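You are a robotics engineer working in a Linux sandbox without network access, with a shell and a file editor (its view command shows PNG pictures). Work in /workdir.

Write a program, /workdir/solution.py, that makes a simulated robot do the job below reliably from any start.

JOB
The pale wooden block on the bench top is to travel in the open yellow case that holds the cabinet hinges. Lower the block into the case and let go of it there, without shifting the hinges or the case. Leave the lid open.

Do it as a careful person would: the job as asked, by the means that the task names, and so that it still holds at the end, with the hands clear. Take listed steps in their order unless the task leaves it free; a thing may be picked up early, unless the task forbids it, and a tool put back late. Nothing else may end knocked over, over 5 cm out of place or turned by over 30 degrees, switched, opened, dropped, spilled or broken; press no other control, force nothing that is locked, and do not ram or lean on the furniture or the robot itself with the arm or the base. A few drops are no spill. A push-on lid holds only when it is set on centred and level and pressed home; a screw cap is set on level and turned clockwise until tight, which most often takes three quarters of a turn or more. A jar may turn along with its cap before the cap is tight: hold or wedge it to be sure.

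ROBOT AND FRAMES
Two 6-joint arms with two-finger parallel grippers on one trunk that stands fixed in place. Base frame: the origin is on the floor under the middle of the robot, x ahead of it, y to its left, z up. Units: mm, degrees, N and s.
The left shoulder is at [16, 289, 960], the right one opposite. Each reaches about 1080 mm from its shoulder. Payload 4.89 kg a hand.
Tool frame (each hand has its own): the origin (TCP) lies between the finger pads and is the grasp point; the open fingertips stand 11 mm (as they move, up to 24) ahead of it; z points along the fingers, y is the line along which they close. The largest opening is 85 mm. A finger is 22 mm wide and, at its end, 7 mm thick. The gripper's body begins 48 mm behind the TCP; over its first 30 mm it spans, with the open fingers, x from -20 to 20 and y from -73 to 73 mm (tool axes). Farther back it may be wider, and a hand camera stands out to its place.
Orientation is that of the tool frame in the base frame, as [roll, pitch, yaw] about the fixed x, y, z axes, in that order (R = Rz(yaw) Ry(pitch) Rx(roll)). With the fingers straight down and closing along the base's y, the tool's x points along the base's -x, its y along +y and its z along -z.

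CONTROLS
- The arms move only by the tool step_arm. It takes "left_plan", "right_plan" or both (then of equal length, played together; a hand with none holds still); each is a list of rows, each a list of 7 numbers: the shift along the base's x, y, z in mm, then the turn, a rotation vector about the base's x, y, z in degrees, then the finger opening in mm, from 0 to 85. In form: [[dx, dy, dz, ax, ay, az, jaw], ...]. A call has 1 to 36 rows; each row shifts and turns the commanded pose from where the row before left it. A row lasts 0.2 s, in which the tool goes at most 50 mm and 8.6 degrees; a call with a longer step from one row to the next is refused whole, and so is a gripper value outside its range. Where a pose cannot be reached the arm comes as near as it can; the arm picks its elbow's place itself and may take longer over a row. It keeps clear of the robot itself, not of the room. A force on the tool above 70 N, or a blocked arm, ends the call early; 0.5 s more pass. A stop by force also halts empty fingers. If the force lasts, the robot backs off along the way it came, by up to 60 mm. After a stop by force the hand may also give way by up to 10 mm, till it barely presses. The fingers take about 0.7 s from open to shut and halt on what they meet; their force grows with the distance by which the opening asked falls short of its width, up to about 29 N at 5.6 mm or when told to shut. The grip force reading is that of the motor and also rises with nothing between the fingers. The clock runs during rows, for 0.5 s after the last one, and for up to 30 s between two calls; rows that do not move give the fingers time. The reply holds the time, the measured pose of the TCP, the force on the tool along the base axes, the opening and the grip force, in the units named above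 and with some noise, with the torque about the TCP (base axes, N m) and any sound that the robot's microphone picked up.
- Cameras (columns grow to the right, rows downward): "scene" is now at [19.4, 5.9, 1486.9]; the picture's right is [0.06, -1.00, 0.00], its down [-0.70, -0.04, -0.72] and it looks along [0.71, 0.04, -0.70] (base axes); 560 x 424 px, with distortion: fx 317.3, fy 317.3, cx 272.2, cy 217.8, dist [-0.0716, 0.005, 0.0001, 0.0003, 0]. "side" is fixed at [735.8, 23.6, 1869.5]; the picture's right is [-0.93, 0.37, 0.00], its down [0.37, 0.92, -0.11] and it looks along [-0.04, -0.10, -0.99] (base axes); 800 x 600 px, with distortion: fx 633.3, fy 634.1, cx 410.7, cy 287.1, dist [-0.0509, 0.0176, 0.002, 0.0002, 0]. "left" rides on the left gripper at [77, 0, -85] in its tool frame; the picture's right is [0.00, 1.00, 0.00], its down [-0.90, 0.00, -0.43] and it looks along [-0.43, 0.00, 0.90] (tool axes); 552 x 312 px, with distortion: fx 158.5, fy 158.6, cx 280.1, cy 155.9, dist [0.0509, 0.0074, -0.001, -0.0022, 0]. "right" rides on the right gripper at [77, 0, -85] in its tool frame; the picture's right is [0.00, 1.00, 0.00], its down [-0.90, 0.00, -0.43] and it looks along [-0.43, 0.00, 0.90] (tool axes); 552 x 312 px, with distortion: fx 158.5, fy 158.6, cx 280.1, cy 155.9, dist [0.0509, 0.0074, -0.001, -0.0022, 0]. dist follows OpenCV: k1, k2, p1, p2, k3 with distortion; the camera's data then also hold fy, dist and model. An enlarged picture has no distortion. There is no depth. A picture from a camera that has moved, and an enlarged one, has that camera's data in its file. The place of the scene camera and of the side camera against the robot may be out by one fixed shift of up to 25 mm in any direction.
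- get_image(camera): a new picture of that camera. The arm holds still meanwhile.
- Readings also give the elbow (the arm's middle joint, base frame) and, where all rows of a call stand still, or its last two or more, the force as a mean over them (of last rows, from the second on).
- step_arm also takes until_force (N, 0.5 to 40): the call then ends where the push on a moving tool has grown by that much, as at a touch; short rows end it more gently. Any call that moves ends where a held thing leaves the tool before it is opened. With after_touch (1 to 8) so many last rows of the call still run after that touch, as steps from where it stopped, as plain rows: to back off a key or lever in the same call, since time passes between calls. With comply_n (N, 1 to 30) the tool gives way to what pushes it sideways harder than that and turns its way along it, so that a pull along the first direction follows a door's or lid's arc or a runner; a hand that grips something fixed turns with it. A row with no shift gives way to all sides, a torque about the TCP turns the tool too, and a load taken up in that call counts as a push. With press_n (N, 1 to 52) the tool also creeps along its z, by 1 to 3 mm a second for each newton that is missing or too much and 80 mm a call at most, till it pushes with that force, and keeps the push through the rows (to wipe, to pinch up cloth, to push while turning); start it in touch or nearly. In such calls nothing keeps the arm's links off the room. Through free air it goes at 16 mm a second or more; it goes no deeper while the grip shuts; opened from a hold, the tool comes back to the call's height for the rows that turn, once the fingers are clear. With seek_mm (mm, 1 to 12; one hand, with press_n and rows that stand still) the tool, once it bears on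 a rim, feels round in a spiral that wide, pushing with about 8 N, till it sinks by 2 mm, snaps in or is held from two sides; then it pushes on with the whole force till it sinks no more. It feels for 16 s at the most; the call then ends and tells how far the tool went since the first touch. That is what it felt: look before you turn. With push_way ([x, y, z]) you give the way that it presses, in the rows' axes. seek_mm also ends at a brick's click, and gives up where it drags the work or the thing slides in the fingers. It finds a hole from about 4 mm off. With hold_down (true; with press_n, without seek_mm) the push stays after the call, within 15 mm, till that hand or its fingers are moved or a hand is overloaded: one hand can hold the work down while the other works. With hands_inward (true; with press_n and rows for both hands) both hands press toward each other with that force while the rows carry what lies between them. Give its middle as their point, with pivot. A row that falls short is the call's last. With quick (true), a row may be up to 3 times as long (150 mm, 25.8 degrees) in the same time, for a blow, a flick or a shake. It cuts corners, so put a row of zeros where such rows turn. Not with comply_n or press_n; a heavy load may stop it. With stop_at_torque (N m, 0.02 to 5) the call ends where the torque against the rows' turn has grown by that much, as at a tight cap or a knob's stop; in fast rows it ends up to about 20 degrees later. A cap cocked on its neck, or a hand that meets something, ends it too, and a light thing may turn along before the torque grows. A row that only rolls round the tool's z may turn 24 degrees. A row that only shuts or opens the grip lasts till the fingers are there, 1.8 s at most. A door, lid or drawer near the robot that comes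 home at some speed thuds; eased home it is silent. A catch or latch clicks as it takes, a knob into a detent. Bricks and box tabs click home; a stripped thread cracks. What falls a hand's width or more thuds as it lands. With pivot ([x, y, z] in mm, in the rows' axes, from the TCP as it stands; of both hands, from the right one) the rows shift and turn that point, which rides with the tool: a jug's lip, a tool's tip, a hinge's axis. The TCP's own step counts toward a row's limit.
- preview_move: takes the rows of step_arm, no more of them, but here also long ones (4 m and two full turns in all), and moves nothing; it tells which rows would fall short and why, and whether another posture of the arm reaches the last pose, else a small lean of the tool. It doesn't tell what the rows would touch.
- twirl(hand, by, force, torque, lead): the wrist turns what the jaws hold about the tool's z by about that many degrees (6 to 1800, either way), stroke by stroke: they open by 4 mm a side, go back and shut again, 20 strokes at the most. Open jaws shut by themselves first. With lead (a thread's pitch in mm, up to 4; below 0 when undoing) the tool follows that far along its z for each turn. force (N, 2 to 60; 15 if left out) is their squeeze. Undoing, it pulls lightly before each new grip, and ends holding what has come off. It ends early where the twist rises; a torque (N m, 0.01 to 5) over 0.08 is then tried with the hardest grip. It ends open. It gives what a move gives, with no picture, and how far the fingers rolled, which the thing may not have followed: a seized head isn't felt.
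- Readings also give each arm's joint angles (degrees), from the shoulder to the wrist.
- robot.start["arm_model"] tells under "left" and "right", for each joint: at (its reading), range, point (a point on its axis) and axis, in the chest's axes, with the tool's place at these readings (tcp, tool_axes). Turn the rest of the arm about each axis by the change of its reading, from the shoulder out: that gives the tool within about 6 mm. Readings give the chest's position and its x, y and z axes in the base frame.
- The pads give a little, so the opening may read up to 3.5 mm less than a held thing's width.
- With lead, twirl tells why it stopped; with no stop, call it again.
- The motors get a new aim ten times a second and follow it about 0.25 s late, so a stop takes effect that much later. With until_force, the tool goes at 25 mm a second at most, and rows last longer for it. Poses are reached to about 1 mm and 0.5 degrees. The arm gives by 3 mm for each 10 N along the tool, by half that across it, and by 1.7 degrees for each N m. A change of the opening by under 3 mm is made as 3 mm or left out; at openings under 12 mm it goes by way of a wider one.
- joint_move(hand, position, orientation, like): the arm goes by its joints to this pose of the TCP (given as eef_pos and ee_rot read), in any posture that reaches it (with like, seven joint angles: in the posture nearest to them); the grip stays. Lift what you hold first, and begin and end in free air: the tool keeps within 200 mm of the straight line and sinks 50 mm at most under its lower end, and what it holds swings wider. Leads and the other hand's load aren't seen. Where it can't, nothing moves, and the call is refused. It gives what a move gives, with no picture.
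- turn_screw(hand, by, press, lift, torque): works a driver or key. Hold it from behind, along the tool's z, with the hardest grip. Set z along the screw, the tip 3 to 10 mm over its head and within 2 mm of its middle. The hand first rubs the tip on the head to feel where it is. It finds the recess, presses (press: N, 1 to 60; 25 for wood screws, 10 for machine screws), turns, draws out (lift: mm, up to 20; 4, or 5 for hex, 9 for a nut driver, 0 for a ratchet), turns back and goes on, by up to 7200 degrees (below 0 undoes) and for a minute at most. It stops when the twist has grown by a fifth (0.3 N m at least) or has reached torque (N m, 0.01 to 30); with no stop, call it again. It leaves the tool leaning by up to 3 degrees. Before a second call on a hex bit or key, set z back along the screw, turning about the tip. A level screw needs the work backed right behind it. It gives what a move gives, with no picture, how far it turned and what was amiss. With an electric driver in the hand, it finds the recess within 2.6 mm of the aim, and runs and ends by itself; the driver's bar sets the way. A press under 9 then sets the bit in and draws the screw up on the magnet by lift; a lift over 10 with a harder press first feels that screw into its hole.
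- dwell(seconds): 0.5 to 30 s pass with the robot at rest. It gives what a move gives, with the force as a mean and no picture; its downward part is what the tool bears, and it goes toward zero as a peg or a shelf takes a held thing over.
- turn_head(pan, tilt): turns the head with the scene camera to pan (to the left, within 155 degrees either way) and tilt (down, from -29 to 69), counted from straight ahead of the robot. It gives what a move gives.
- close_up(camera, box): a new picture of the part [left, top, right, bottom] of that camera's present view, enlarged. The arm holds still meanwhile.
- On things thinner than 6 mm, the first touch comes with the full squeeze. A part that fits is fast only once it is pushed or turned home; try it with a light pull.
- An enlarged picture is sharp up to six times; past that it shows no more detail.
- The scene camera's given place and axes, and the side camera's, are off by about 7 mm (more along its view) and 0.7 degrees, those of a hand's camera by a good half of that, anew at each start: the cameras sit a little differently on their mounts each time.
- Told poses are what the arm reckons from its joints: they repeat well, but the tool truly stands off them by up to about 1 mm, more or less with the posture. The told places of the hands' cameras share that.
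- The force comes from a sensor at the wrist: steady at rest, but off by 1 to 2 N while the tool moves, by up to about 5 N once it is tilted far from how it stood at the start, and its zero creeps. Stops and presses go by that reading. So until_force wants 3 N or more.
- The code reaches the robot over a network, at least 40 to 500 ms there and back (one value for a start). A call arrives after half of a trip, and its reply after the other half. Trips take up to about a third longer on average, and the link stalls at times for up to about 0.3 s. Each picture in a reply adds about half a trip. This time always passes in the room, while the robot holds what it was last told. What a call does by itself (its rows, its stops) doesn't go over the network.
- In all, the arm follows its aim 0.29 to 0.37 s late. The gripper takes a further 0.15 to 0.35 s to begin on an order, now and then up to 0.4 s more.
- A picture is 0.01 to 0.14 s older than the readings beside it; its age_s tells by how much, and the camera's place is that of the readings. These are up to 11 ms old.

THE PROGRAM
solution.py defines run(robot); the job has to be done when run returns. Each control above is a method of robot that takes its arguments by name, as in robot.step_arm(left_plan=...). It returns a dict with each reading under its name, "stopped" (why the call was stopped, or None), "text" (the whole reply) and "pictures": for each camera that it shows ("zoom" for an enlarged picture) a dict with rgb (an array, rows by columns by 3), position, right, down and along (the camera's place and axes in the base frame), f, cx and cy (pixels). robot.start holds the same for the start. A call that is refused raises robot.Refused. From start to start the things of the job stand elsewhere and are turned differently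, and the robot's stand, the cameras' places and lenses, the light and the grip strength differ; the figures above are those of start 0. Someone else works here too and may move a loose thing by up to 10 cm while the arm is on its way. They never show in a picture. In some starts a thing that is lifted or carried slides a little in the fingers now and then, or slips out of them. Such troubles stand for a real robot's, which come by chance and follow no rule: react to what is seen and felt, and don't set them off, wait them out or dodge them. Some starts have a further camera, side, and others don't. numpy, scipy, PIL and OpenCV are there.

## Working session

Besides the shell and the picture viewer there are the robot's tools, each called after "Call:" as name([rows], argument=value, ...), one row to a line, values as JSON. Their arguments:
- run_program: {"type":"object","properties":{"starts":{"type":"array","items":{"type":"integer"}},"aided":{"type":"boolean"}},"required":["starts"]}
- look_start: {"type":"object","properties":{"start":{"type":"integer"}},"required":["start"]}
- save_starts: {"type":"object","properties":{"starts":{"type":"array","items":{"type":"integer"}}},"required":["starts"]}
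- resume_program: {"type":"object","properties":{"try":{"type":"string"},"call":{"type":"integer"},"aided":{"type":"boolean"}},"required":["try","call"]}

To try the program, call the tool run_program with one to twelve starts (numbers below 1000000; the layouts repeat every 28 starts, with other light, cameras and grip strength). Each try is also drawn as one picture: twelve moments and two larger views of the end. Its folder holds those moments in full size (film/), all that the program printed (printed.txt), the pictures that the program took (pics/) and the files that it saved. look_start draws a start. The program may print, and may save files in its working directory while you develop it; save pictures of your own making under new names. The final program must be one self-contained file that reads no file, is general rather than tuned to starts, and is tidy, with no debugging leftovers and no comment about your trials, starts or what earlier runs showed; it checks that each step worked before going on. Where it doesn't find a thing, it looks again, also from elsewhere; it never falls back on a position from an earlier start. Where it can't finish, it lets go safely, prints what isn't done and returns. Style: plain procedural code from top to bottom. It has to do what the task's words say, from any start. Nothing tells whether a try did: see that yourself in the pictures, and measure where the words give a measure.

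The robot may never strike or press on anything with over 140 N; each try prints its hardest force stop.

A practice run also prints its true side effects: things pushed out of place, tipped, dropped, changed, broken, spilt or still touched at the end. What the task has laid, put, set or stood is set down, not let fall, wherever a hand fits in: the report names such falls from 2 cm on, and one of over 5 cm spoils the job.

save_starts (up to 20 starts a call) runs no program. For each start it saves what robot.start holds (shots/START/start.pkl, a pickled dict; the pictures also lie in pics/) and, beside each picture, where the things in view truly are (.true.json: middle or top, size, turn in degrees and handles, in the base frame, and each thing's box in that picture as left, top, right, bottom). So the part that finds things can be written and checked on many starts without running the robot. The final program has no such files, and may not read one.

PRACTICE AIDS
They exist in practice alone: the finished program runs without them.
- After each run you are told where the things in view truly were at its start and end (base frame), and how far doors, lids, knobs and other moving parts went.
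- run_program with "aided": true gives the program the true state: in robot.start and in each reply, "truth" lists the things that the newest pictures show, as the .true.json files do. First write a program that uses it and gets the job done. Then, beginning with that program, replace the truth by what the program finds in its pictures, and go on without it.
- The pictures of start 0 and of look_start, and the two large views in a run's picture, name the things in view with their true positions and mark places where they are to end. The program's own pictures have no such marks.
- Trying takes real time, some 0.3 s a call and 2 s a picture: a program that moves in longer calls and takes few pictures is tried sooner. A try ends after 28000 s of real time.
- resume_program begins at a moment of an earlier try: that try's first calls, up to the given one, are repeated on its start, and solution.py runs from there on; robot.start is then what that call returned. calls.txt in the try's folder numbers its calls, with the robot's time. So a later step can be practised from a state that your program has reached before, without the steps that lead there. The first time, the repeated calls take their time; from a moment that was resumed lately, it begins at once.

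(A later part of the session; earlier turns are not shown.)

```bash
cd /workdir; mkdir -p dev; cat > dev/mont.py <<'E'
import sys,pickle,numpy as np,cv2
def mont(ims,cols,path,labels=None):
    h=max(i.shape[0] for i in ims);w=max(i.shape[1] for i in ims)
    rows=(len(ims)+cols-1)//cols
    M=np.zeros((rows*h,cols*w,3),np.uint8)
    for k,i in enumerate(ims):
        i=np.ascontiguousarray(i).copy()
        if i.ndim==2: i=np.dstack([i]*3)
        if labels: cv2.putText(i,str(labels[k]),(4,18),0,0.6,(0,255,0),2)
        M[k//cols*h:k//cols*h+i.shape[0],k%cols*w:k%cols*w+i.shape[1]]=i
    cv2.imwrite(path,M[:,:,::-1])
if __name__=='__main__':
    cam=sys.argv[1];ss=range(int(sys.argv[2]),int(sys.argv[3]))
    ims=[pickle.load(open(f'shots/{s}/start.pkl','rb'))['pictures'][cam]['rgb'] for s in ss]
    mont(ims,3,sys.argv[4],list(ss))
E
python3 dev/mont.py scene 0 9 dev/a.png; python3 dev/mont.py scene 9 18 dev/b.png; python3 dev/mont.py side 0 9 dev/c.png
```

```text
(no output)
```

View /workdir/dev/a.png

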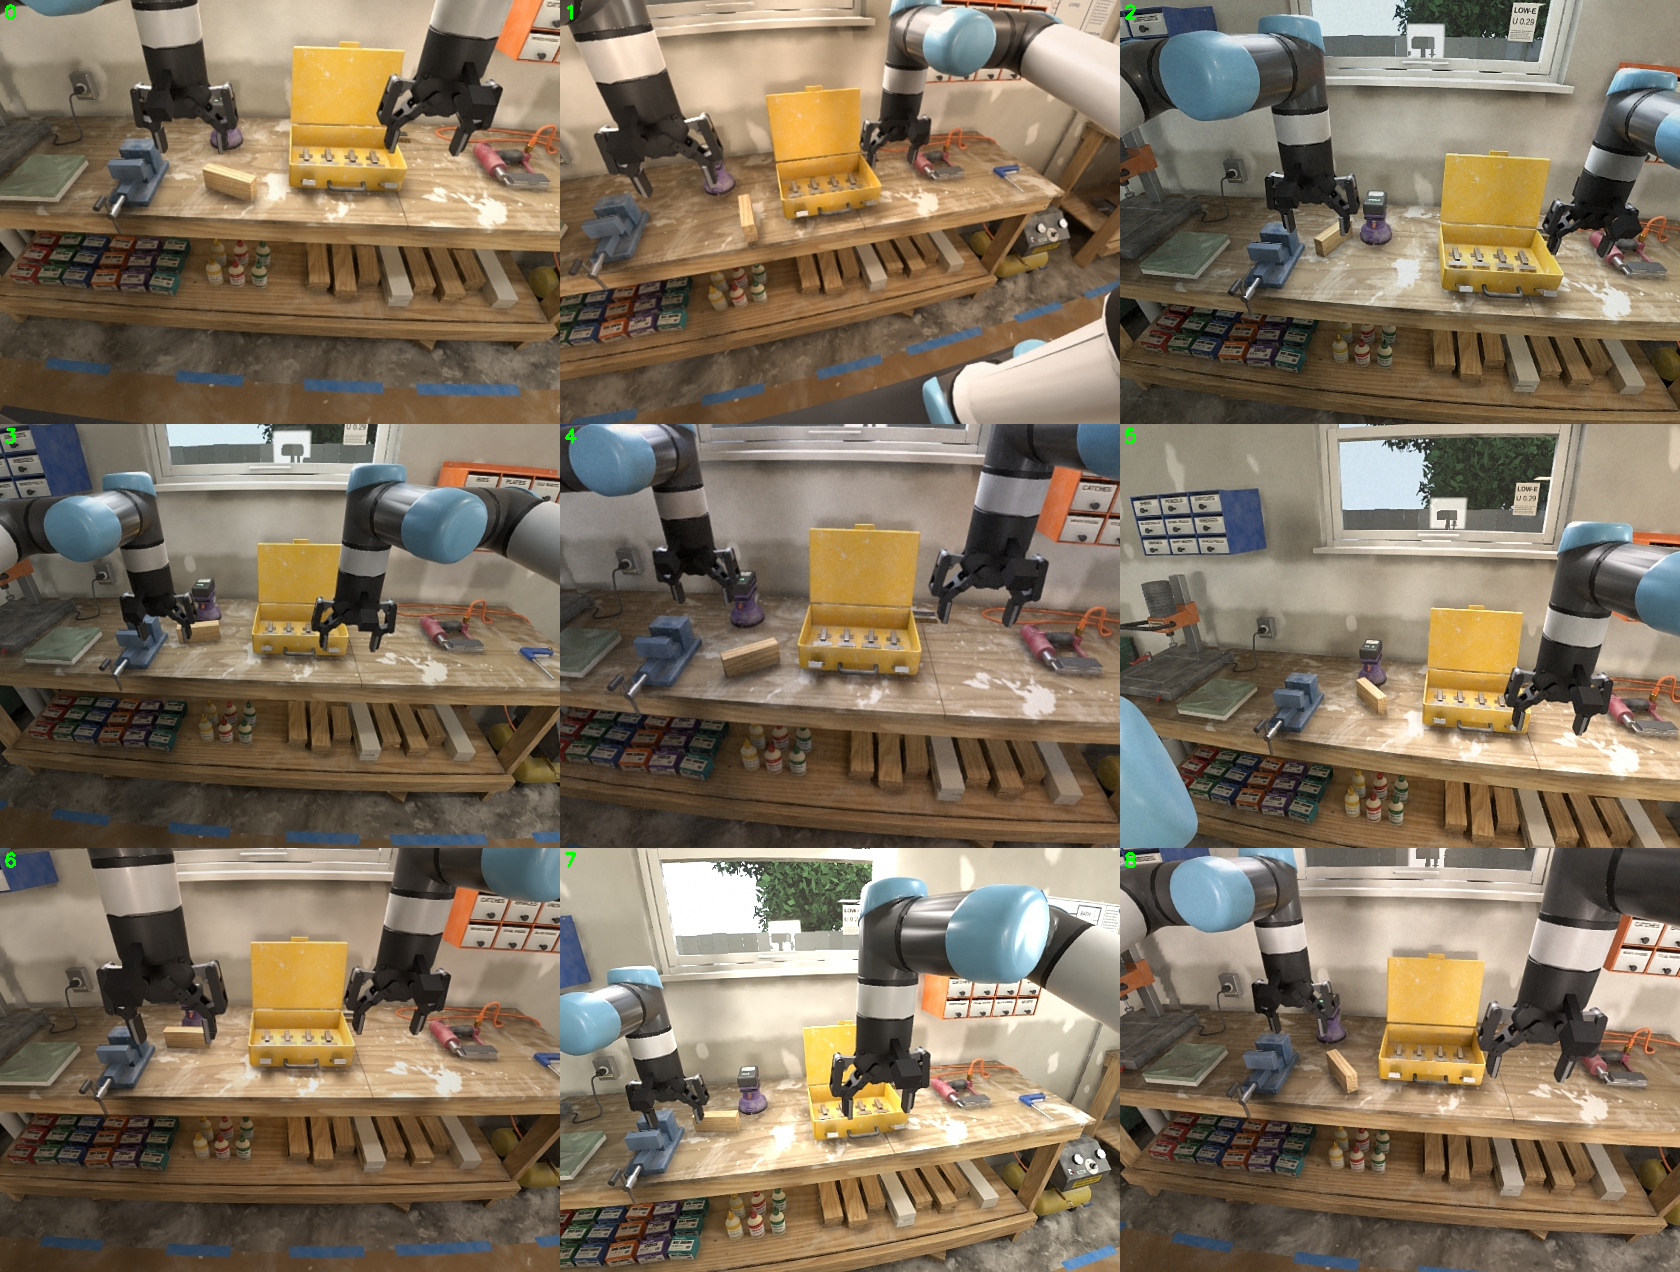

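View /workdir/dev/b.png

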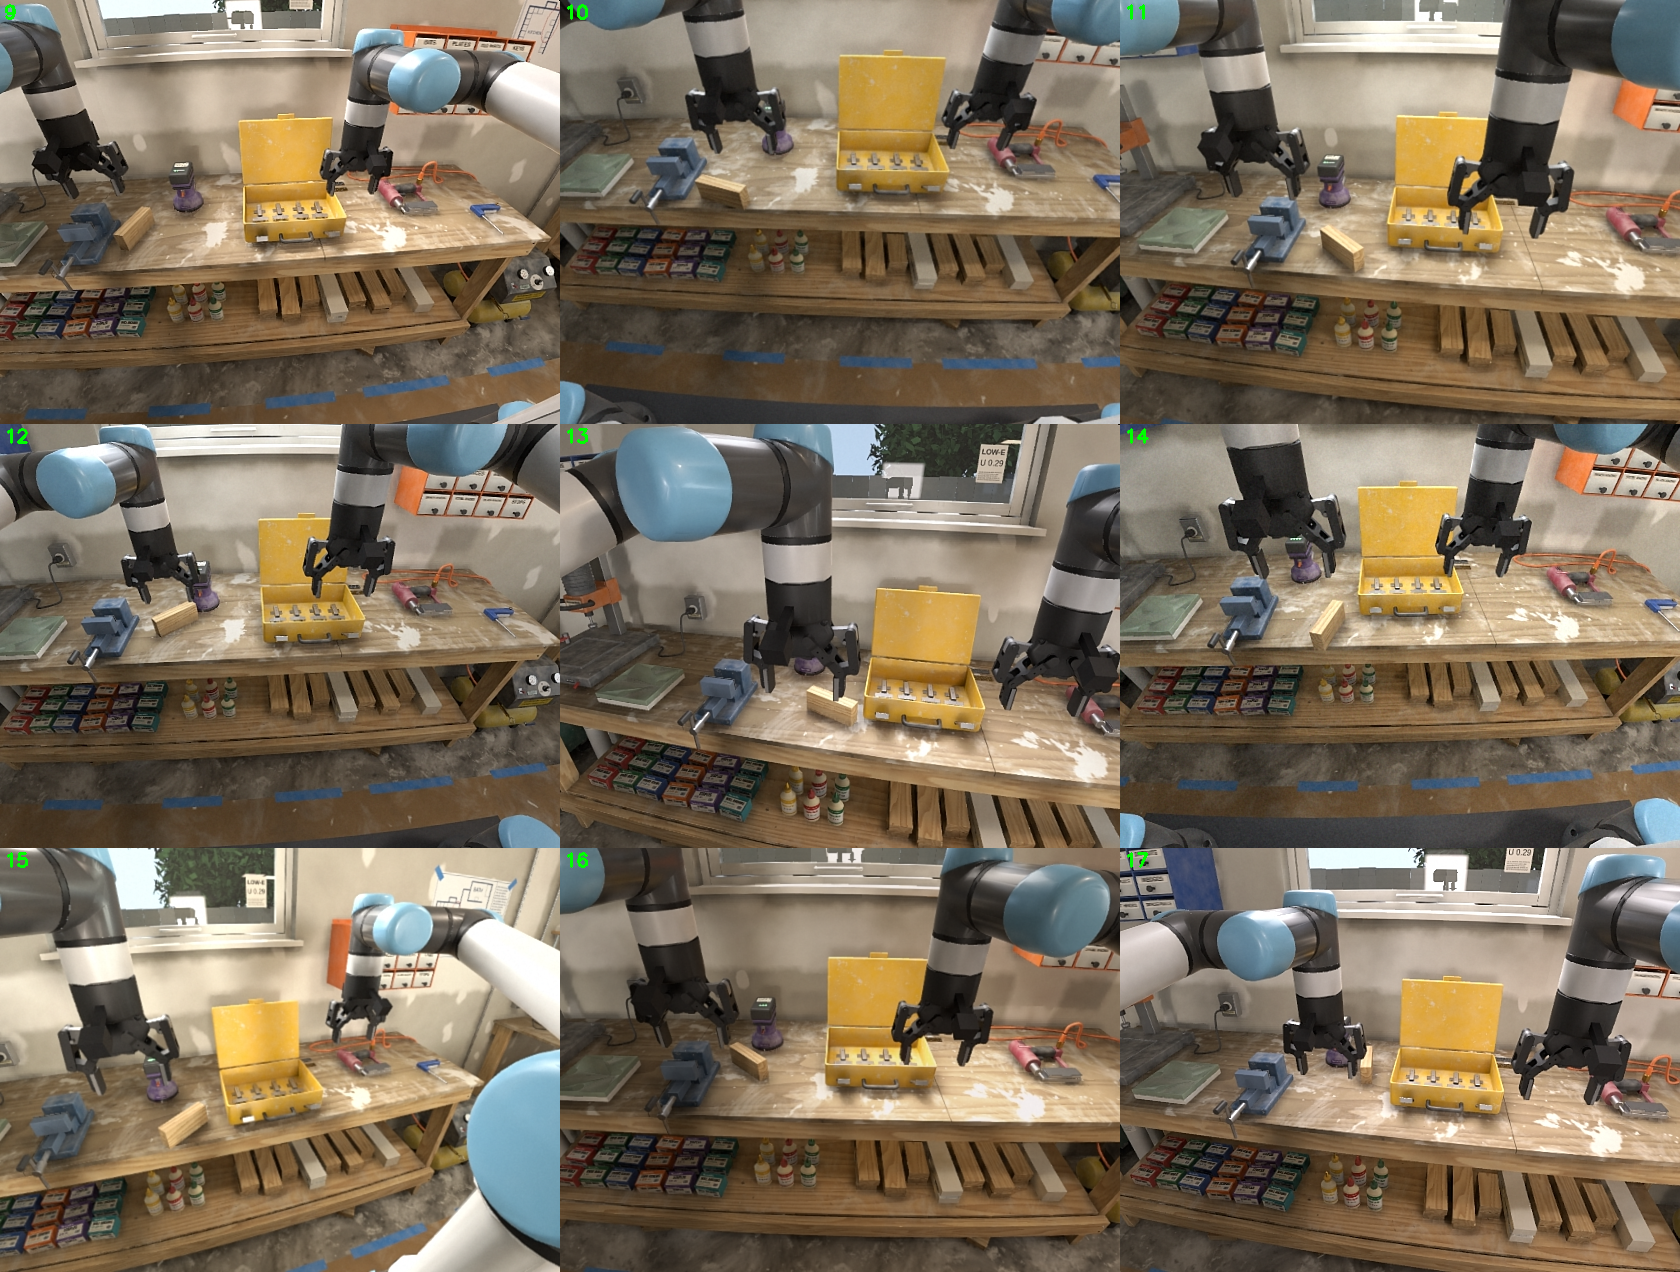

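View /workdir/dev/c.png

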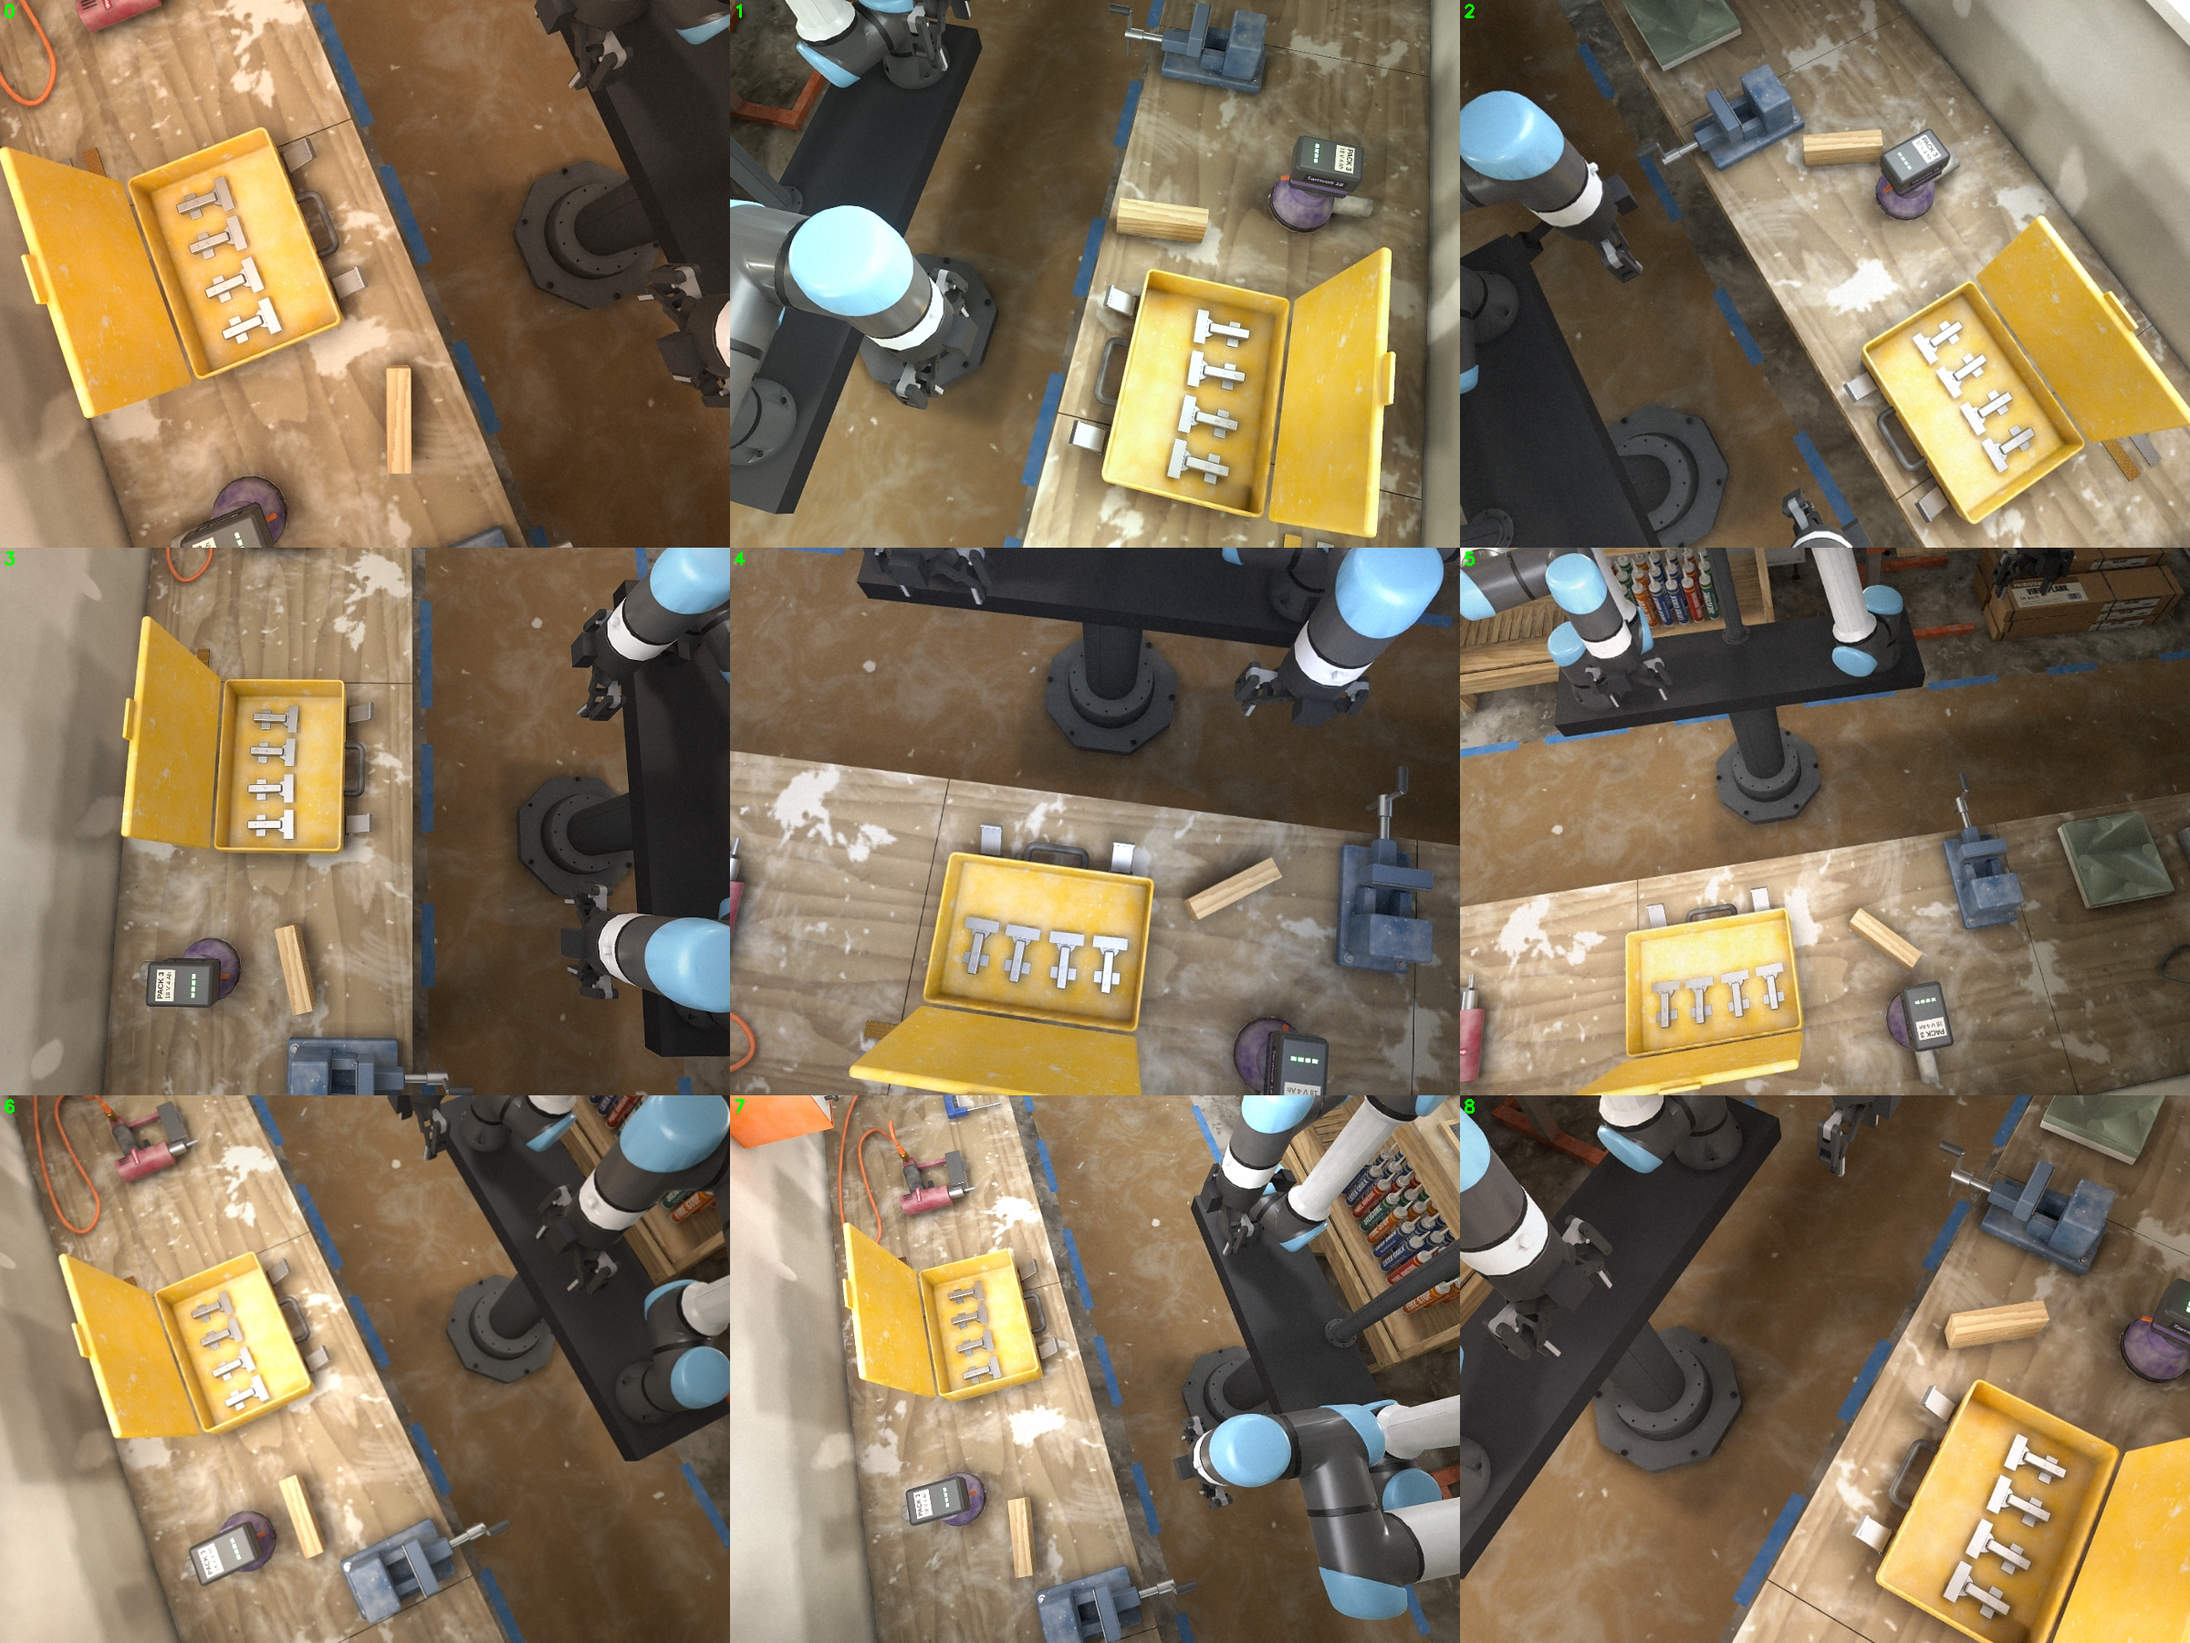

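```bash
cd /workdir; cat > dev/tr.py <<'E'
import pickle,json,glob,numpy as np
def truth(s):
    out={'hinges':[]}
    for f in glob.glob(f'/workdir/shots/{s}/pics/*.true.json'):
        for t in json.load(open(f))['things']:
            if t['name']=='cleat block': out['block']=t
            elif t['name']=='hinge case' and 'top' in t: out['case']=t
            elif t['name']=='cabinet hinge':
                if not any(h['centre']==t['centre'] for h in out['hinges']): out['hinges'].append(t)
            else: out[t['name']]=t
    return out
if __name__=='__main__':
  names=set()
  for s in range(40):
    d=pickle.load(open(f'shots/{s}/start.pkl','rb'));t=truth(s);names|=set(t)
    c=np.array(t['case']['top'])
    print(s,'B',t['block']['centre'],t['block']['yaw'],'C',t['case']['top'],t['case']['yaw'],'V',t.get('vise handle',{}).get('pivot'),'side' in d['pictures'],d['pictures']['scene']['f'],d['pictures']['left']['f'],d['pictures']['scene']['rgb'].shape[:2],d['pictures']['left']['rgb'].shape[:2],d['left_ee_rot'],[(int(h['centre'][0]-c[0]),int(h['centre'][1]-c[1]),int(h['yaw'])) for h in t['hinges']])
  print(names)
  for s in range(40):
    t=truth(s)
    for k in t:
      if 'lid' in k: print(s,t[k],t['case']['top']);break
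E
python3 dev/tr.py
```

```text
0 B [765.0, 166.0, 915.0] 68.0 C [910.0, -175.0, 885.0] -90.0 V [778.0, 450.0, 925.0] True 317.3 158.5 (424, 560) (312, 552) [180.0, 0.1, 180.0] []
1 B [697.0, 85.0, 915.0] 5.0 C [812.0, -200.0, 885.0] -90.0 V None True 265.1 158.5 (424, 560) (312, 552) [180.0, 0.0, 180.0] []
2 B [868.0, 290.0, 915.0] 154.0 C [796.0, -250.0, 885.0] -90.0 V [728.0, 450.0, 925.0] True 289.9 158.5 (424, 560) (312, 552) [180.0, 0.0, -179.9] []
3 B [924.0, 355.0, 915.0] 104.0 C [960.0, -33.0, 885.0] -90.0 V [828.0, 550.0, 925.0] True 281.7 158.5 (424, 560) (312, 552) [-180.0, 0.0, 179.8] []
4 B [736.0, 294.0, 915.0] -56.0 C [860.0, -11.0, 885.0] -90.0 V [728.0, 550.0, 925.0] True 325.4 158.5 (424, 560) (312, 552) [-180.0, 0.0, -180.0] []
5 B [933.0, 255.0, 915.0] -136.0 C [960.0, -110.0, 885.0] -90.0 V None True 292.3 158.5 (424, 560) (312, 552) [-180.0, 0.0, 180.0] []
6 B [915.0, 323.0, 915.0] 87.0 C [910.0, -77.0, 885.0] -90.0 V None True 288.2 158.5 (424, 560) (312, 552) [180.0, 0.0, 180.0] []
7 B [882.0, 267.0, 915.0] 83.0 C [874.0, -250.0, 885.0] -90.0 V [778.0, 450.0, 925.0] True 269.8 158.5 (424, 560) (312, 552) [-180.0, -0.1, 180.0] []
8 B [783.0, 254.0, 915.0] -142.0 C [910.0, -38.0, 885.0] -90.0 V [778.0, 500.0, 925.0] True 293.5 158.5 (424, 560) (312, 552) [-180.0, 0.1, -180.0] []
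9 B [763.0, 401.0, 915.0] 163.0 C [805.0, -150.0, 885.0] -90.0 V [728.0, 550.0, 925.0] True 263.8 158.5 (424, 560) (312, 552) [-179.8, 0.0, 180.0] [(28, -112, -92), (31, -40, -91)]
10 B [683.0, 361.0, 915.0] -108.0 C [858.0, -150.0, 885.0] -90.0 V None True 293.1 158.5 (424, 560) (312, 552) [-180.0, 0.0, -180.0] []
11 B [729.0, 226.0, 915.0] 50.0 C [910.0, -69.0, 885.0] -90.0 V [778.0, 450.0, 925.0] True 324.8 158.5 (424, 560) (312, 552) [-180.0, 0.0, -180.0] []
12 B [836.0, 282.0, 915.0] 131.0 C [837.0, -200.0, 885.0] -90.0 V [778.0, 500.0, 925.0] True 268.9 158.5 (424, 560) (312, 552) [180.0, 0.0, 180.0] []
13 B [793.0, 164.0, 915.0] 69.0 C [910.0, -102.0, 885.0] -90.0 V None True 319.4 158.5 (424, 560) (312, 552) [180.0, -0.1, -180.0] []
14 B [658.0, 179.0, 915.0] 163.0 C [860.0, -78.0, 885.0] -90.0 V None True 273.2 158.5 (424, 560) (312, 552) [179.9, 0.0, 179.9] []
15 B [702.0, 61.0, 915.0] -51.0 C [811.0, -250.0, 885.0] -90.0 V None True 263.3 158.5 (424, 560) (312, 552) [-180.0, 0.0, -179.9] []
16 B [874.0, 286.0, 915.0] 49.0 C [910.0, -142.0, 885.0] -90.0 V [778.0, 450.0, 925.0] True 316.2 158.5 (424, 560) (312, 552) [-180.0, 0.0, -180.0] []
17 B [1025.0, 243.0, 915.0] 10.0 C [960.0, -37.0, 885.0] -90.0 V [828.0, 550.0, 925.0] True 324.6 158.5 (424, 560) (312, 552) [-179.9, 0.0, 179.8] []
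18 B [855.0, 372.0, 915.0] -81.0 C [910.0, -72.0, 885.0] -90.0 V [778.0, 550.0, 925.0] True 263.4 158.5 (424, 560) (312, 552) [180.0, 0.0, 180.0] []
19 B [723.0, 306.0, 915.0] -37.0 C [802.0, -250.0, 885.0] -90.0 V None True 305.5 158.5 (424, 560) (312, 552) [-179.9, 0.1, -180.0] []
20 B [777.0, 294.0, 915.0] -141.0 C [860.0, -6.0, 885.0] -90.0 V None True 294.7 158.5 (424, 560) (312, 552) [180.0, 0.2, -179.9] []
21 B [817.0, 259.0, 915.0] 66.0 C [910.0, -60.0, 885.0] -90.0 V [778.0, 450.0, 925.0] True 320.4 158.5 (424, 560) (312, 552) [-180.0, 0.0, -180.0] []
22 B [709.0, 328.0, 915.0] 89.0 C [910.0, -135.0, 885.0] -90.0 V None True 281.8 158.5 (424, 560) (312, 552) [180.0, 0.0, -180.0] []
23 B [1021.0, 256.0, 915.0] -10.0 C [910.0, -28.0, 885.0] -90.0 V [778.0, 500.0, 925.0] True 273.2 158.5 (424, 560) (312, 552) [180.0, 0.0, 180.0] []
24 B [656.0, 343.0, 915.0] -149.0 C [860.0, 24.0, 885.0] -90.0 V [728.0, 550.0, 925.0] True 297.1 158.5 (424, 560) (312, 552) [180.0, 0.1, 179.9] []
25 B [916.0, 371.0, 915.0] -98.0 C [960.0, -20.0, 885.0] -90.0 V None True 297.3 158.5 (424, 560) (312, 552) [180.0, -0.1, -180.0] []
26 B [953.0, 188.0, 915.0] -94.0 C [960.0, -199.0, 885.0] -90.0 V [828.0, 450.0, 925.0] True 269.4 158.5 (424, 560) (312, 552) [180.0, -0.1, 180.0] []
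27 B [1001.0, 126.0, 915.0] -37.0 C [910.0, -130.0, 885.0] -90.0 V [778.0, 500.0, 925.0] True 311.1 158.5 (424, 560) (312, 552) [180.0, 0.1, -180.0] []
28 B [765.0, 166.0, 915.0] 68.0 C [910.0, -175.0, 885.0] -90.0 V None True 323.4 158.5 (424, 560) (312, 552) [180.0, -0.1, 180.0] []
29 B [697.0, 85.0, 915.0] 5.0 C [812.0, -200.0, 885.0] -90.0 V None True 272.1 158.5 (424, 560) (312, 552) [180.0, -0.1, -180.0] []
30 B [868.0, 290.0, 915.0] 154.0 C [796.0, -250.0, 885.0] -90.0 V [728.0, 450.0, 925.0] True 310.2 158.5 (424, 560) (312, 552) [180.0, 0.0, -180.0] [(28, -112, -92), (31, -40, -91), (31, 39, -88), (28, 113, -88)]
31 B [924.0, 355.0, 915.0] 104.0 C [960.0, -33.0, 885.0] -90.0 V [828.0, 550.0, 925.0] True 259.1 158.5 (424, 560) (312, 552) [-180.0, 0.0, 180.0] []
32 B [736.0, 294.0, 915.0] -56.0 C [860.0, -11.0, 885.0] -90.0 V [728.0, 550.0, 925.0] True 308.4 158.5 (424, 560) (312, 552) [-180.0, 0.0, 180.0] []
33 B [933.0, 255.0, 915.0] -136.0 C [960.0, -110.0, 885.0] -90.0 V [828.0, 500.0, 925.0] True 305.5 158.5 (424, 560) (312, 552) [-180.0, 0.0, -180.0] []
34 B [915.0, 323.0, 915.0] 87.0 C [910.0, -77.0, 885.0] -90.0 V [778.0, 500.0, 925.0] True 290.9 158.5 (424, 560) (312, 552) [-179.9, 0.0, -180.0] []
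35 B [882.0, 267.0, 915.0] 83.0 C [874.0, -250.0, 885.0] -90.0 V [778.0, 450.0, 925.0] True 287.1 158.5 (424, 560) (312, 552) [180.0, 0.0, 180.0] []
36 B [783.0, 254.0, 915.0] -142.0 C [910.0, -38.0, 885.0] -90.0 V None True 265.8 158.5 (424, 560) (312, 552) [-180.0, 0.0, 180.0] []
37 B [763.0, 401.0, 915.0] 163.0 C [805.0, -150.0, 885.0] -90.0 V None True 331.5 158.5 (424, 560) (312, 552) [180.0, 0.0, 180.0] []
38 B [683.0, 361.0, 915.0] -108.0 C [858.0, -150.0, 885.0] -90.0 V None True 320.6 158.5 (424, 560) (312, 552) [-180.0, 0.0, -180.0] []
39 B [729.0, 226.0, 915.0] 50.0 C [910.0, -69.0, 885.0] -90.0 V [778.0, 450.0, 925.0] True 326.6 158.5 (424, 560) (312, 552) [180.0, 0.0, 180.0] []
{'case', 'hinges', 'vise handle', 'block', 'hinge case left latch', 'hinge case right latch', 'vise jaw', 'hinge case lid', 'hinge case'}
30 {'name': 'hinge case lid', 'centre': [948.0, -250.0, 1084.0], 'handles': [[973.0, -250.0, 1209.0]], 'moves': 'turns', 'axis': [0.0, 1.0, 0.0], 'pivot': [918.0, -250.0, 965.0], 'now': 100.0, 'shut_open': [0.0, 100.0], 'box': [-223, 301, 32, 441]} [796.0, -250.0, 885.0]
```

```bash
cd /workdir; cat > dev/reach.py <<'E'
import pickle,numpy as np,sys
sys.path.insert(0,'dev')
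from tr import truth
d=pickle.load(open('shots/0/start.pkl','rb'))
def geom(hand):
    m=d['arm_model'][hand];P=np.array(m['point'])+d['chest position'];A=np.array(m['axis']);tcp=np.array(m['tcp'])+d['chest position']
    n=A[1]
    flat=lambda v:v-n*(v@n)
    up=np.linalg.norm(flat(P[3]-P[1]));fo=np.linalg.norm(flat(P[4]-P[3]))
    l5=abs((P[6]-P[5])@A[5]);l6=abs((tcp-P[5])@A[6]);off=(P[5]-P[0])@n
    return P[0],up,fo,l5,l6,off
G={h:geom(h) for h in('left','right')};print(G)
def stretch(h,p,z):
    B,up,fo,l5,l6,off=G[h]
    W=p-l6*z-B;rho=np.hypot(*W[:2]);az=np.arctan2(W[1],W[0])-np.arcsin(off/rho)
    u=np.array([np.cos(az),np.sin(az),0]);n=np.array([-u[1],u[0],0])
    a=np.cross(z,n);a/=np.linalg.norm(a)
    q=W-l5*a
    return np.hypot(q@u,q[2])-up-fo
for s in range(28):
    t=truth(s);b=np.array(t['block']['centre']);c=np.array(t['case']['top']);y=np.radians(t['block']['yaw'])
    e=np.array([np.cos(y),np.sin(y),0])
    out=[]
    for h in('left','right'):
        pk=pl=None
        for th in range(0,61,5):
            T=np.radians(th)
            if pk is None and any(max(stretch(h,b+[0,0,20+dz],sg*e*np.sin(T)-[0,0,np.cos(T)]) for dz in(0,40))<-6 for sg in(1,-1)): pk=th
            sg=1 if h=='left' else -1
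            if pl is None and max(stretch(h,c+[-58,sg*60,55+dz],np.array([0,-sg*np.sin(T),-np.cos(T)])) for dz in (0,100))<-6: pl=th
        out.append((pk,pl))
    print(s,b[:2],t['block']['yaw'],c[:2],out)
E
python3 dev/reach.py
```

```text
{'left': (array([ 60.2, 420.2, 959.8]), np.float64(424.9781332305314), np.float64(392.0173785413836), np.float64(100.01294999999998), np.float64(242.0046000000001), np.float64(-133.95878)), 'right': (array([  60.2, -419.8,  959.8]), np.float64(425.01397483789896), np.float64(391.9575102517612), np.float64(99.97395999999999), np.float64(242.0615999999999), np.float64(133.96482))}
0 [765. 166.] 68.0 [ 910. -175.] [(0, 40), (10, 0)]
1 [697.  85.] 5.0 [ 812. -200.] [(0, 15), (0, 0)]
2 [868. 290.] 154.0 [ 796. -250.] [(0, 20), (None, 0)]
3 [924. 355.] 104.0 [960. -33.] [(0, 40), (None, 30)]
4 [736. 294.] -56.0 [860. -11.] [(0, 0), (None, 0)]
5 [933. 255.] -136.0 [ 960. -110.] [(5, 50), (None, 20)]
6 [915. 323.] 87.0 [910. -77.] [(0, 25), (None, 0)]
7 [882. 267.] 83.0 [ 874. -250.] [(0, 45), (None, 0)]
8 [783. 254.] -142.0 [910. -38.] [(0, 15), (25, 0)]
9 [763. 401.] 163.0 [ 805. -150.] [(0, 5), (None, 0)]
10 [683. 361.] -108.0 [ 858. -150.] [(0, 20), (30, 0)]
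11 [729. 226.] 50.0 [910. -69.] [(0, 25), (15, 0)]
12 [836. 282.] 131.0 [ 837. -200.] [(0, 20), (None, 0)]
13 [793. 164.] 69.0 [ 910. -102.] [(0, 30), (15, 0)]
14 [658. 179.] 163.0 [860. -78.] [(0, 5), (0, 0)]
15 [702.  61.] -51.0 [ 811. -250.] [(0, 25), (0, 0)]
16 [874. 286.] 49.0 [ 910. -142.] [(0, 35), (60, 0)]
17 [1025.  243.] 10.0 [960. -37.] [(25, 40), (None, 30)]
18 [855. 372.] -81.0 [910. -72.] [(0, 25), (None, 0)]
19 [723. 306.] -37.0 [ 802. -250.] [(0, 20), (None, 0)]
20 [777. 294.] -141.0 [860.  -6.] [(0, 0), (35, 0)]
21 [817. 259.] 66.0 [910. -60.] [(0, 20), (40, 0)]
22 [709. 328.] 89.0 [ 910. -135.] [(0, 35), (35, 0)]
23 [1021.  256.] -10.0 [910. -28.] [(25, 15), (None, 5)]
24 [656. 343.] -149.0 [860.  24.] [(0, 0), (25, 0)]
25 [916. 371.] -98.0 [960. -20.] [(0, 40), (None, 30)]
26 [953. 188.] -94.0 [ 960. -199.] [(None, None), (None, 5)]
27 [1001.  126.] -37.0 [ 910. -130.] [(30, 35), (None, 0)]
```

```bash
cd /workdir; cat > solution.py <<'E'
import numpy as np, pickle
from scipy.spatial.transform import Rotation as Rot

def tool_axes(heading, tilt, lean=0.0):
    return Rot.from_euler("ZYX", [heading, -tilt, 180 + lean], degrees=True).as_matrix()

def run(robot):
    st = {"r": robot.start, "ang": {"left": np.array([180., 0, 0]), "right": np.array([180., 0, 0])}}
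    log = []
    def rows_for(hand, pos, ang, jaw, n=None):
        p0 = np.array(st["r"][hand + "_eef_pos"]); a0 = st["ang"][hand]; ang = np.array(ang, float)
        n = n or int(max(np.linalg.norm(pos - p0) / 45, np.linalg.norm(ang - a0) / 7.5)) + 1
        R = Rot.from_euler("xyz", st["r"][hand + "_ee_rot"], degrees=True).as_matrix()
        rows = []
        for k in range(1, n + 1):
            R2 = tool_axes(*(a0 + (ang - a0) * k / n))
            rows.append([*((pos - p0) / n), *Rot.from_matrix(R2 @ R.T).as_rotvec(degrees=True), jaw]); R = R2
        st["ang"][hand] = ang
        return [[float(v) for v in r] for r in rows]
    def go(hand, pos, ang, jaw, **kw):
        rows = rows_for(hand, np.array(pos, float), ang, jaw)
        for k in range(0, len(rows), 36):
            st["r"] = r = robot.step_arm(**{hand + "_plan": rows[k:k + 36]}, **kw)
        print("go", hand, np.round(pos), ang, "->", r[hand + "_eef_pos"], r[hand + "_ee_rot"], r[hand + "_joint angles"], r[hand + "_ft_force"], r[hand + "_torque"], r[hand + "_width"], r["stopped"], r["time_s"], list(r["pictures"]))
    def snap(tag, cam, box=None):
        r = robot.get_image(camera=cam) if box is None else robot.close_up(camera=cam, box=box)
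        p = list(r["pictures"].values())[0]
        print(tag, {k: (v if k != "rgb" else v.shape) for k, v in p.items() if k in ("rgb", "f", "cx", "cy", "fy", "dist")}, r["time_s"], [k for k in r][:6])
        log.append((tag, p, r.get("truth"), {k: v for k, v in st["r"].items() if k != "pictures"}))
    T = {t["name"] + ("_top" if "top" in t else ""): t for t in robot.start["truth"]}
    b = np.array(T["cleat block"]["centre"]); yaw = T["cleat block"]["yaw"]; c = np.array(T["hinge case_top"]["top"])
    st["r"] = robot.step_arm(left_plan=rows_for("left", np.array([400, 540, 1260.]), [180, 0, 0], 85, 12), right_plan=rows_for("right", np.array([400, -540, 1260.]), [180, 0, 0], 85, 12))
    print(st["r"]["text"])
    st["r"] = robot.turn_head(pan=4, tilt=36)
    snap("scene", "scene")
    snap("scene_z", "scene", [90, 120, 330, 300])
    snap("scene_z2", "scene", [80, 110, 480, 310])
    h = yaw % 180 + 180
    go("left", [c[0] - 90, c[1] + 40, 1130], [270, 30, 0], 85)
    snap("case", "left"); snap("case_z", "left", [126, 0, 426, 260])
    go("left", [b[0], b[1], 1130], [h, 30, 0], 85)
    go("left", [b[0], b[1], 1060], [h, 30, 0], 85)
    snap("hover", "left"); snap("hover_z", "left", [176, 40, 376, 240])
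    go("left", [b[0], b[1], 943], [h, 30, 0], 64, until_force=6)
    snap("down", "left")
    go("left", [b[0], b[1], 943], [h, 30, 0], 0)
    print(st["r"]["text"])
    go("left", [b[0], b[1], 1060], [h, 30, 0], 0)
    snap("held", "left")
    p = c + [-55, 55, 63]
    go("left", [p[0], p[1], 1060], [270, 30, 0], 0)
    snap("over", "left"); snap("over_s", "scene", [200, 110, 400, 260])
    print(robot.dwell(seconds=0.5)["text"])
    go("left", p - [0, 0, 8], [270, 30, 0], 0, until_force=4)
    print(st["r"]["text"])
    snap("in", "left"); snap("in_s", "scene", [200, 110, 400, 260]); snap("in_side", "side")
    p = np.array(st["r"]["left_eef_pos"])
    go("left", p, [270, 30, 0], 47)
    go("left", p + [0, 0, 120], [270, 30, 0], 47)
    snap("end", "left"); snap("end_s", "scene", [200, 110, 400, 260])
    pickle.dump(log, open("log.pkl", "wb"))
E
```

```text
(no output)
```

Call:
run_program(starts=[11], aided=true)

```text
start 11: the program crashed; ended at 5 s after 3 calls; force stops 0; side effects: none; picture: runs/003_start11/film.png
truly, at the start (base frame, mm): cleat block middle [729.0, 226.0, 915.0], turned 50.0 degrees; hinge case top [910.0, -69.0, 885.0], turned -90.0 degrees; vise handle middle [595.0, 450.0, 942.0], turned to 0.0 degrees (shut 0.0, open 2700.0)
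truly, at the end (base frame, mm): cleat block middle [729.0, 226.0, 915.0], turned 50.0 degrees; hinge case top [910.0, -69.0, 885.0], turned -90.0 degrees; vise handle middle [595.0, 450.0, 942.0], turned to 0.0 degrees (shut 0.0, open 2700.0)
truly, parts that move: vise handle turns from 0 (shut) to 2700 (open) degrees: 0 at the start, 0 to 0 on the way, 0 at the end
time_s: 3.2
left_eef_pos: [399.1, 541.0, 1259.5]
left_ee_rot: [-179.9, 0.0, -180.0]
left_ft_force: [0.1, -0.2, 0.3]
left_torque: [0.04, 0.02, -0.01]
left_width: 85.3
left_gripper_force: 0.0
left_joint angles: [-41.6, -18.2, 0.0, 87.6, 69.3, 89.9, -41.6]
left_elbow: [-35.0, 327.0, 1364.1]
right_eef_pos: [399.7, -540.4, 1260.1]
right_ee_rot: [179.8, 0.0, 180.0]
right_ft_force: [0.5, 0.3, 0.1]
right_torque: [-0.04, 0.09, 0.01]
right_width: 85.3
right_gripper_force: 0.1
right_joint angles: [-41.5, -18.1, 0.0, 87.5, 69.3, 89.9, -41.5]
right_elbow: [-34.1, -327.1, 1363.7]
left joints allow a turn about the tool's z of: [130.0, -210.0]
right joints allow a turn about the tool's z of: [210.0, -130.0]
chest position: [0.2, 0.1, 960.0]
chest axes: [[1.0, 0.0, 0.0], [0.0, 1.0, 0.0], [0.0, 0.0, 1.0]]
head pan, tilt: [6.0, 33.3]
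Traceback (most recent call last):
  File "solution.py", line 35, in run
    snap("scene", "scene")
    ~~~~^^^^^^^^^^^^^^^^^^
  File "solution.py", line 28, in snap
    print(tag, {k: (v if k != "rgb" else v.shape) for k, v in p.items() if k in ("rgb", "f", "cx", "cy", "fy", "dist")}, r["time_s"], [k for k in r][:6])
                                                                                                                         ~^^^^^^^^^^
KeyError: 'time_s'
```

```bash
cd /workdir; sed -i 's/"fy", "dist")}, r\["time_s"\], /"fy", "dist")}, /' solution.py; grep -n '"dist")' solution.py
```

```text
28:        print(tag, {k: (v if k != "rgb" else v.shape) for k, v in p.items() if k in ("rgb", "f", "cx", "cy", "fy", "dist")}, [k for k in r][:6])
```

Call:
run_program(starts=[11], aided=true)

```text
start 11: the program ran to its end; ended at 41 s after 29 calls; force stops 0; side effects: none; picture: runs/004_start11/film.png
truly, at the start (base frame, mm): cleat block middle [729.0, 226.0, 915.0], turned 50.0 degrees; hinge case top [910.0, -69.0, 885.0], turned -90.0 degrees; vise handle middle [595.0, 450.0, 942.0], turned to 0.0 degrees (shut 0.0, open 2700.0)
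truly, at the end (base frame, mm): cleat block middle [855.0, -15.0, 920.0], turned 90.0 degrees; hinge case top [910.0, -69.0, 885.0], turned -90.0 degrees; hinge case middle [887.0, -69.0, 922.0], turned -90.0 degrees; hinge case left latch middle [754.0, 44.0, 930.0], turned to 60.0 degrees (shut 0.0, open 60.0); cabinet hinge middle [941.0, -30.0, 895.0], turned -88.0 degrees; cabinet hinge middle [938.0, 44.0, 895.0], turned -88.0 degrees; hinge case lid middle [1062.0, -69.0, 1084.0], turned to 100.0 degrees (shut 0.0, open 100.0); cabinet hinge middle [941.0, -109.0, 895.0], turned -91.0 degrees; hinge case right latch middle [754.0, -182.0, 930.0], turned to 60.0 degrees (shut 0.0, open 60.0); cabinet hinge middle [938.0, -181.0, 895.0], turned -92.0 degrees; palm sander switch middle [998.0, 331.0, 961.0], turned to -24.0 degrees (shut -24.0, open 24.0); battery pack middle [1048.0, 331.0, 1020.0], turned -90.0 degrees; brad nail strip middle [1098.0, -299.0, 882.0], turned -90.0 degrees; palm sander middle [1080.0, 331.0, 942.0], turned -90.0 degrees; sander pad middle [1048.0, 331.0, 886.0], turned to 0.0 degrees (shut 0.0, open 360.0); brad nail strip middle [1148.0, -299.0, 882.0], turned -90.0 degrees
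truly, parts that move: vise handle turns from 0 (shut) to 2700 (open) degrees: 0 at the start, 0 to 0 on the way, 0 at the end; hinge case left latch turns from 0 (shut) to 60 (open) degrees: 60 at the start, 60 to 60 on the way, 60 at the end; hinge case lid turns from 0 (shut) to 100 (open) degrees: 100 at the start, 100 to 100 on the way, 100 at the end; hinge case right latch turns from 0 (shut) to 60 (open) degrees: 60 at the start, 60 to 60 on the way, 60 at the end; palm sander switch turns from -24 (shut) to 24 (open) degrees: -24 at the start, -24 to -24 on the way, -24 at the end; vise jaw slides from 0 (shut) to 45 (open) mm: 0 at the start, 0 to 0 on the way, 0 at the end; sander pad turns from 0 (shut) to 360 (open) degrees: 0 at the start, 0 to 0 on the way, 0 at the end
[855.2, -14.4, 947.8] [-179.9, -30.2, -90.2] [12.4, 56.8, 0.0, 40.2, 104.2, 60.5, 104.1] [-1.9, -2.6, -2.2] [0.33, -0.23, 0.17] 38.1 stopped in row 3 (left hand): the force on the tool changed by as much as was asked; the commanded pose now lies on the row's line, as far along as the tool got 35.8 []
time_s: 35.8
left_eef_pos: [855.2, -14.4, 947.8]
left_ee_rot: [-179.9, -30.2, -90.2]
left_ft_force: [-1.9, -2.6, -2.2]
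left_torque: [0.33, -0.23, 0.17]
left_width: 38.1
left_gripper_force: 40.3
left_joint angles: [12.4, 56.8, 0.0, 40.2, 104.2, 60.5, 104.1]
left_elbow: [405.9, 336.9, 1193.0]
right_eef_pos: [399.9, -540.8, 1259.8]
right_ee_rot: [-180.0, 0.0, -180.0]
right_ft_force: [0.3, 0.0, 0.2]
right_torque: [0.01, 0.04, -0.01]
right_width: 85.3
right_gripper_force: 0.1
right_joint angles: [-41.4, -18.1, 0.0, 87.5, 69.4, 90.0, -41.4]
right_elbow: [-35.0, -327.0, 1364.1]
left joints allow a turn about the tool's z of: [280.0, -70.0]
chest position: [0.2, 0.1, 960.0]
chest axes: [[1.0, 0.0, -0.0001], [0.0, 1.0, 0.0], [0.0001, 0.0, 1.0]]
head pan, tilt: [3.9, 36.0]
stopped in row 3 (left hand): the force on the tool changed by as much as was asked; the commanded pose now lies on the row's line, as far along as the tool got
in {'f': 158.5, 'cx': 280.1, 'cy': 155.9, 'fy': 158.6, 'dist': array([ 0.0509,  0.0074, -0.001 , -0.0022,  0.    ]), 'rgb': (312, 552, 3)} ['stopped', 'text', 'taken', 'truth', 'pictures']
in_s {'f': 894.2, 'cx': 201.1, 'cy': 302.4, 'rgb': (420, 560, 3)} ['stopped', 'text', '2.75 times; it has an f, cx and cy of its own', 'truth', 'pictures']
in_side {'f': 553.7, 'cx': 410.7, 'cy': 287.1, 'fy': 554.5, 'dist': array([-0.0509,  0.0176,  0.002 ,  0.0002,  0.    ]), 'rgb': (600, 800, 3)} ['stopped', 'text', 'taken', 'truth', 'pictures']
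go left [855. -14. 948.] [270, 30, 0] -> [855.0, -13.7, 948.0] [-179.9, -29.7, -89.7] [12.5, 56.7, 0.0, 40.4, 104.4, 61.1, 104.8] [-1.3, -2.5, -0.7] [0.29, -0.17, 0.12] 47.2 None 38.5 []
go left [ 855.  -14. 1068.] [270, 30, 0] -> [854.9, -14.6, 1067.2] [-179.8, -30.2, -90.2] [12.5, 57.9, 0.0, 20.6, 85.7, 60.6, 104.2] [-1.2, -2.1, -1.1] [0.19, -0.16, 0.08] 47.2 None 40.0 []
end {'f': 158.5, 'cx': 280.1, 'cy': 155.9, 'fy': 158.6, 'dist': array([ 0.0509,  0.0074, -0.001 , -0.0022,  0.    ]), 'rgb': (312, 552, 3)} ['stopped', 'text', 'taken', 'truth', 'pictures']
end_s {'f': 894.2, 'cx': 201.1, 'cy': 302.4, 'rgb': (420, 560, 3)} ['stopped', 'text', '2.75 times; it has an f, cx and cy of its own', 'truth', 'pictures']
```

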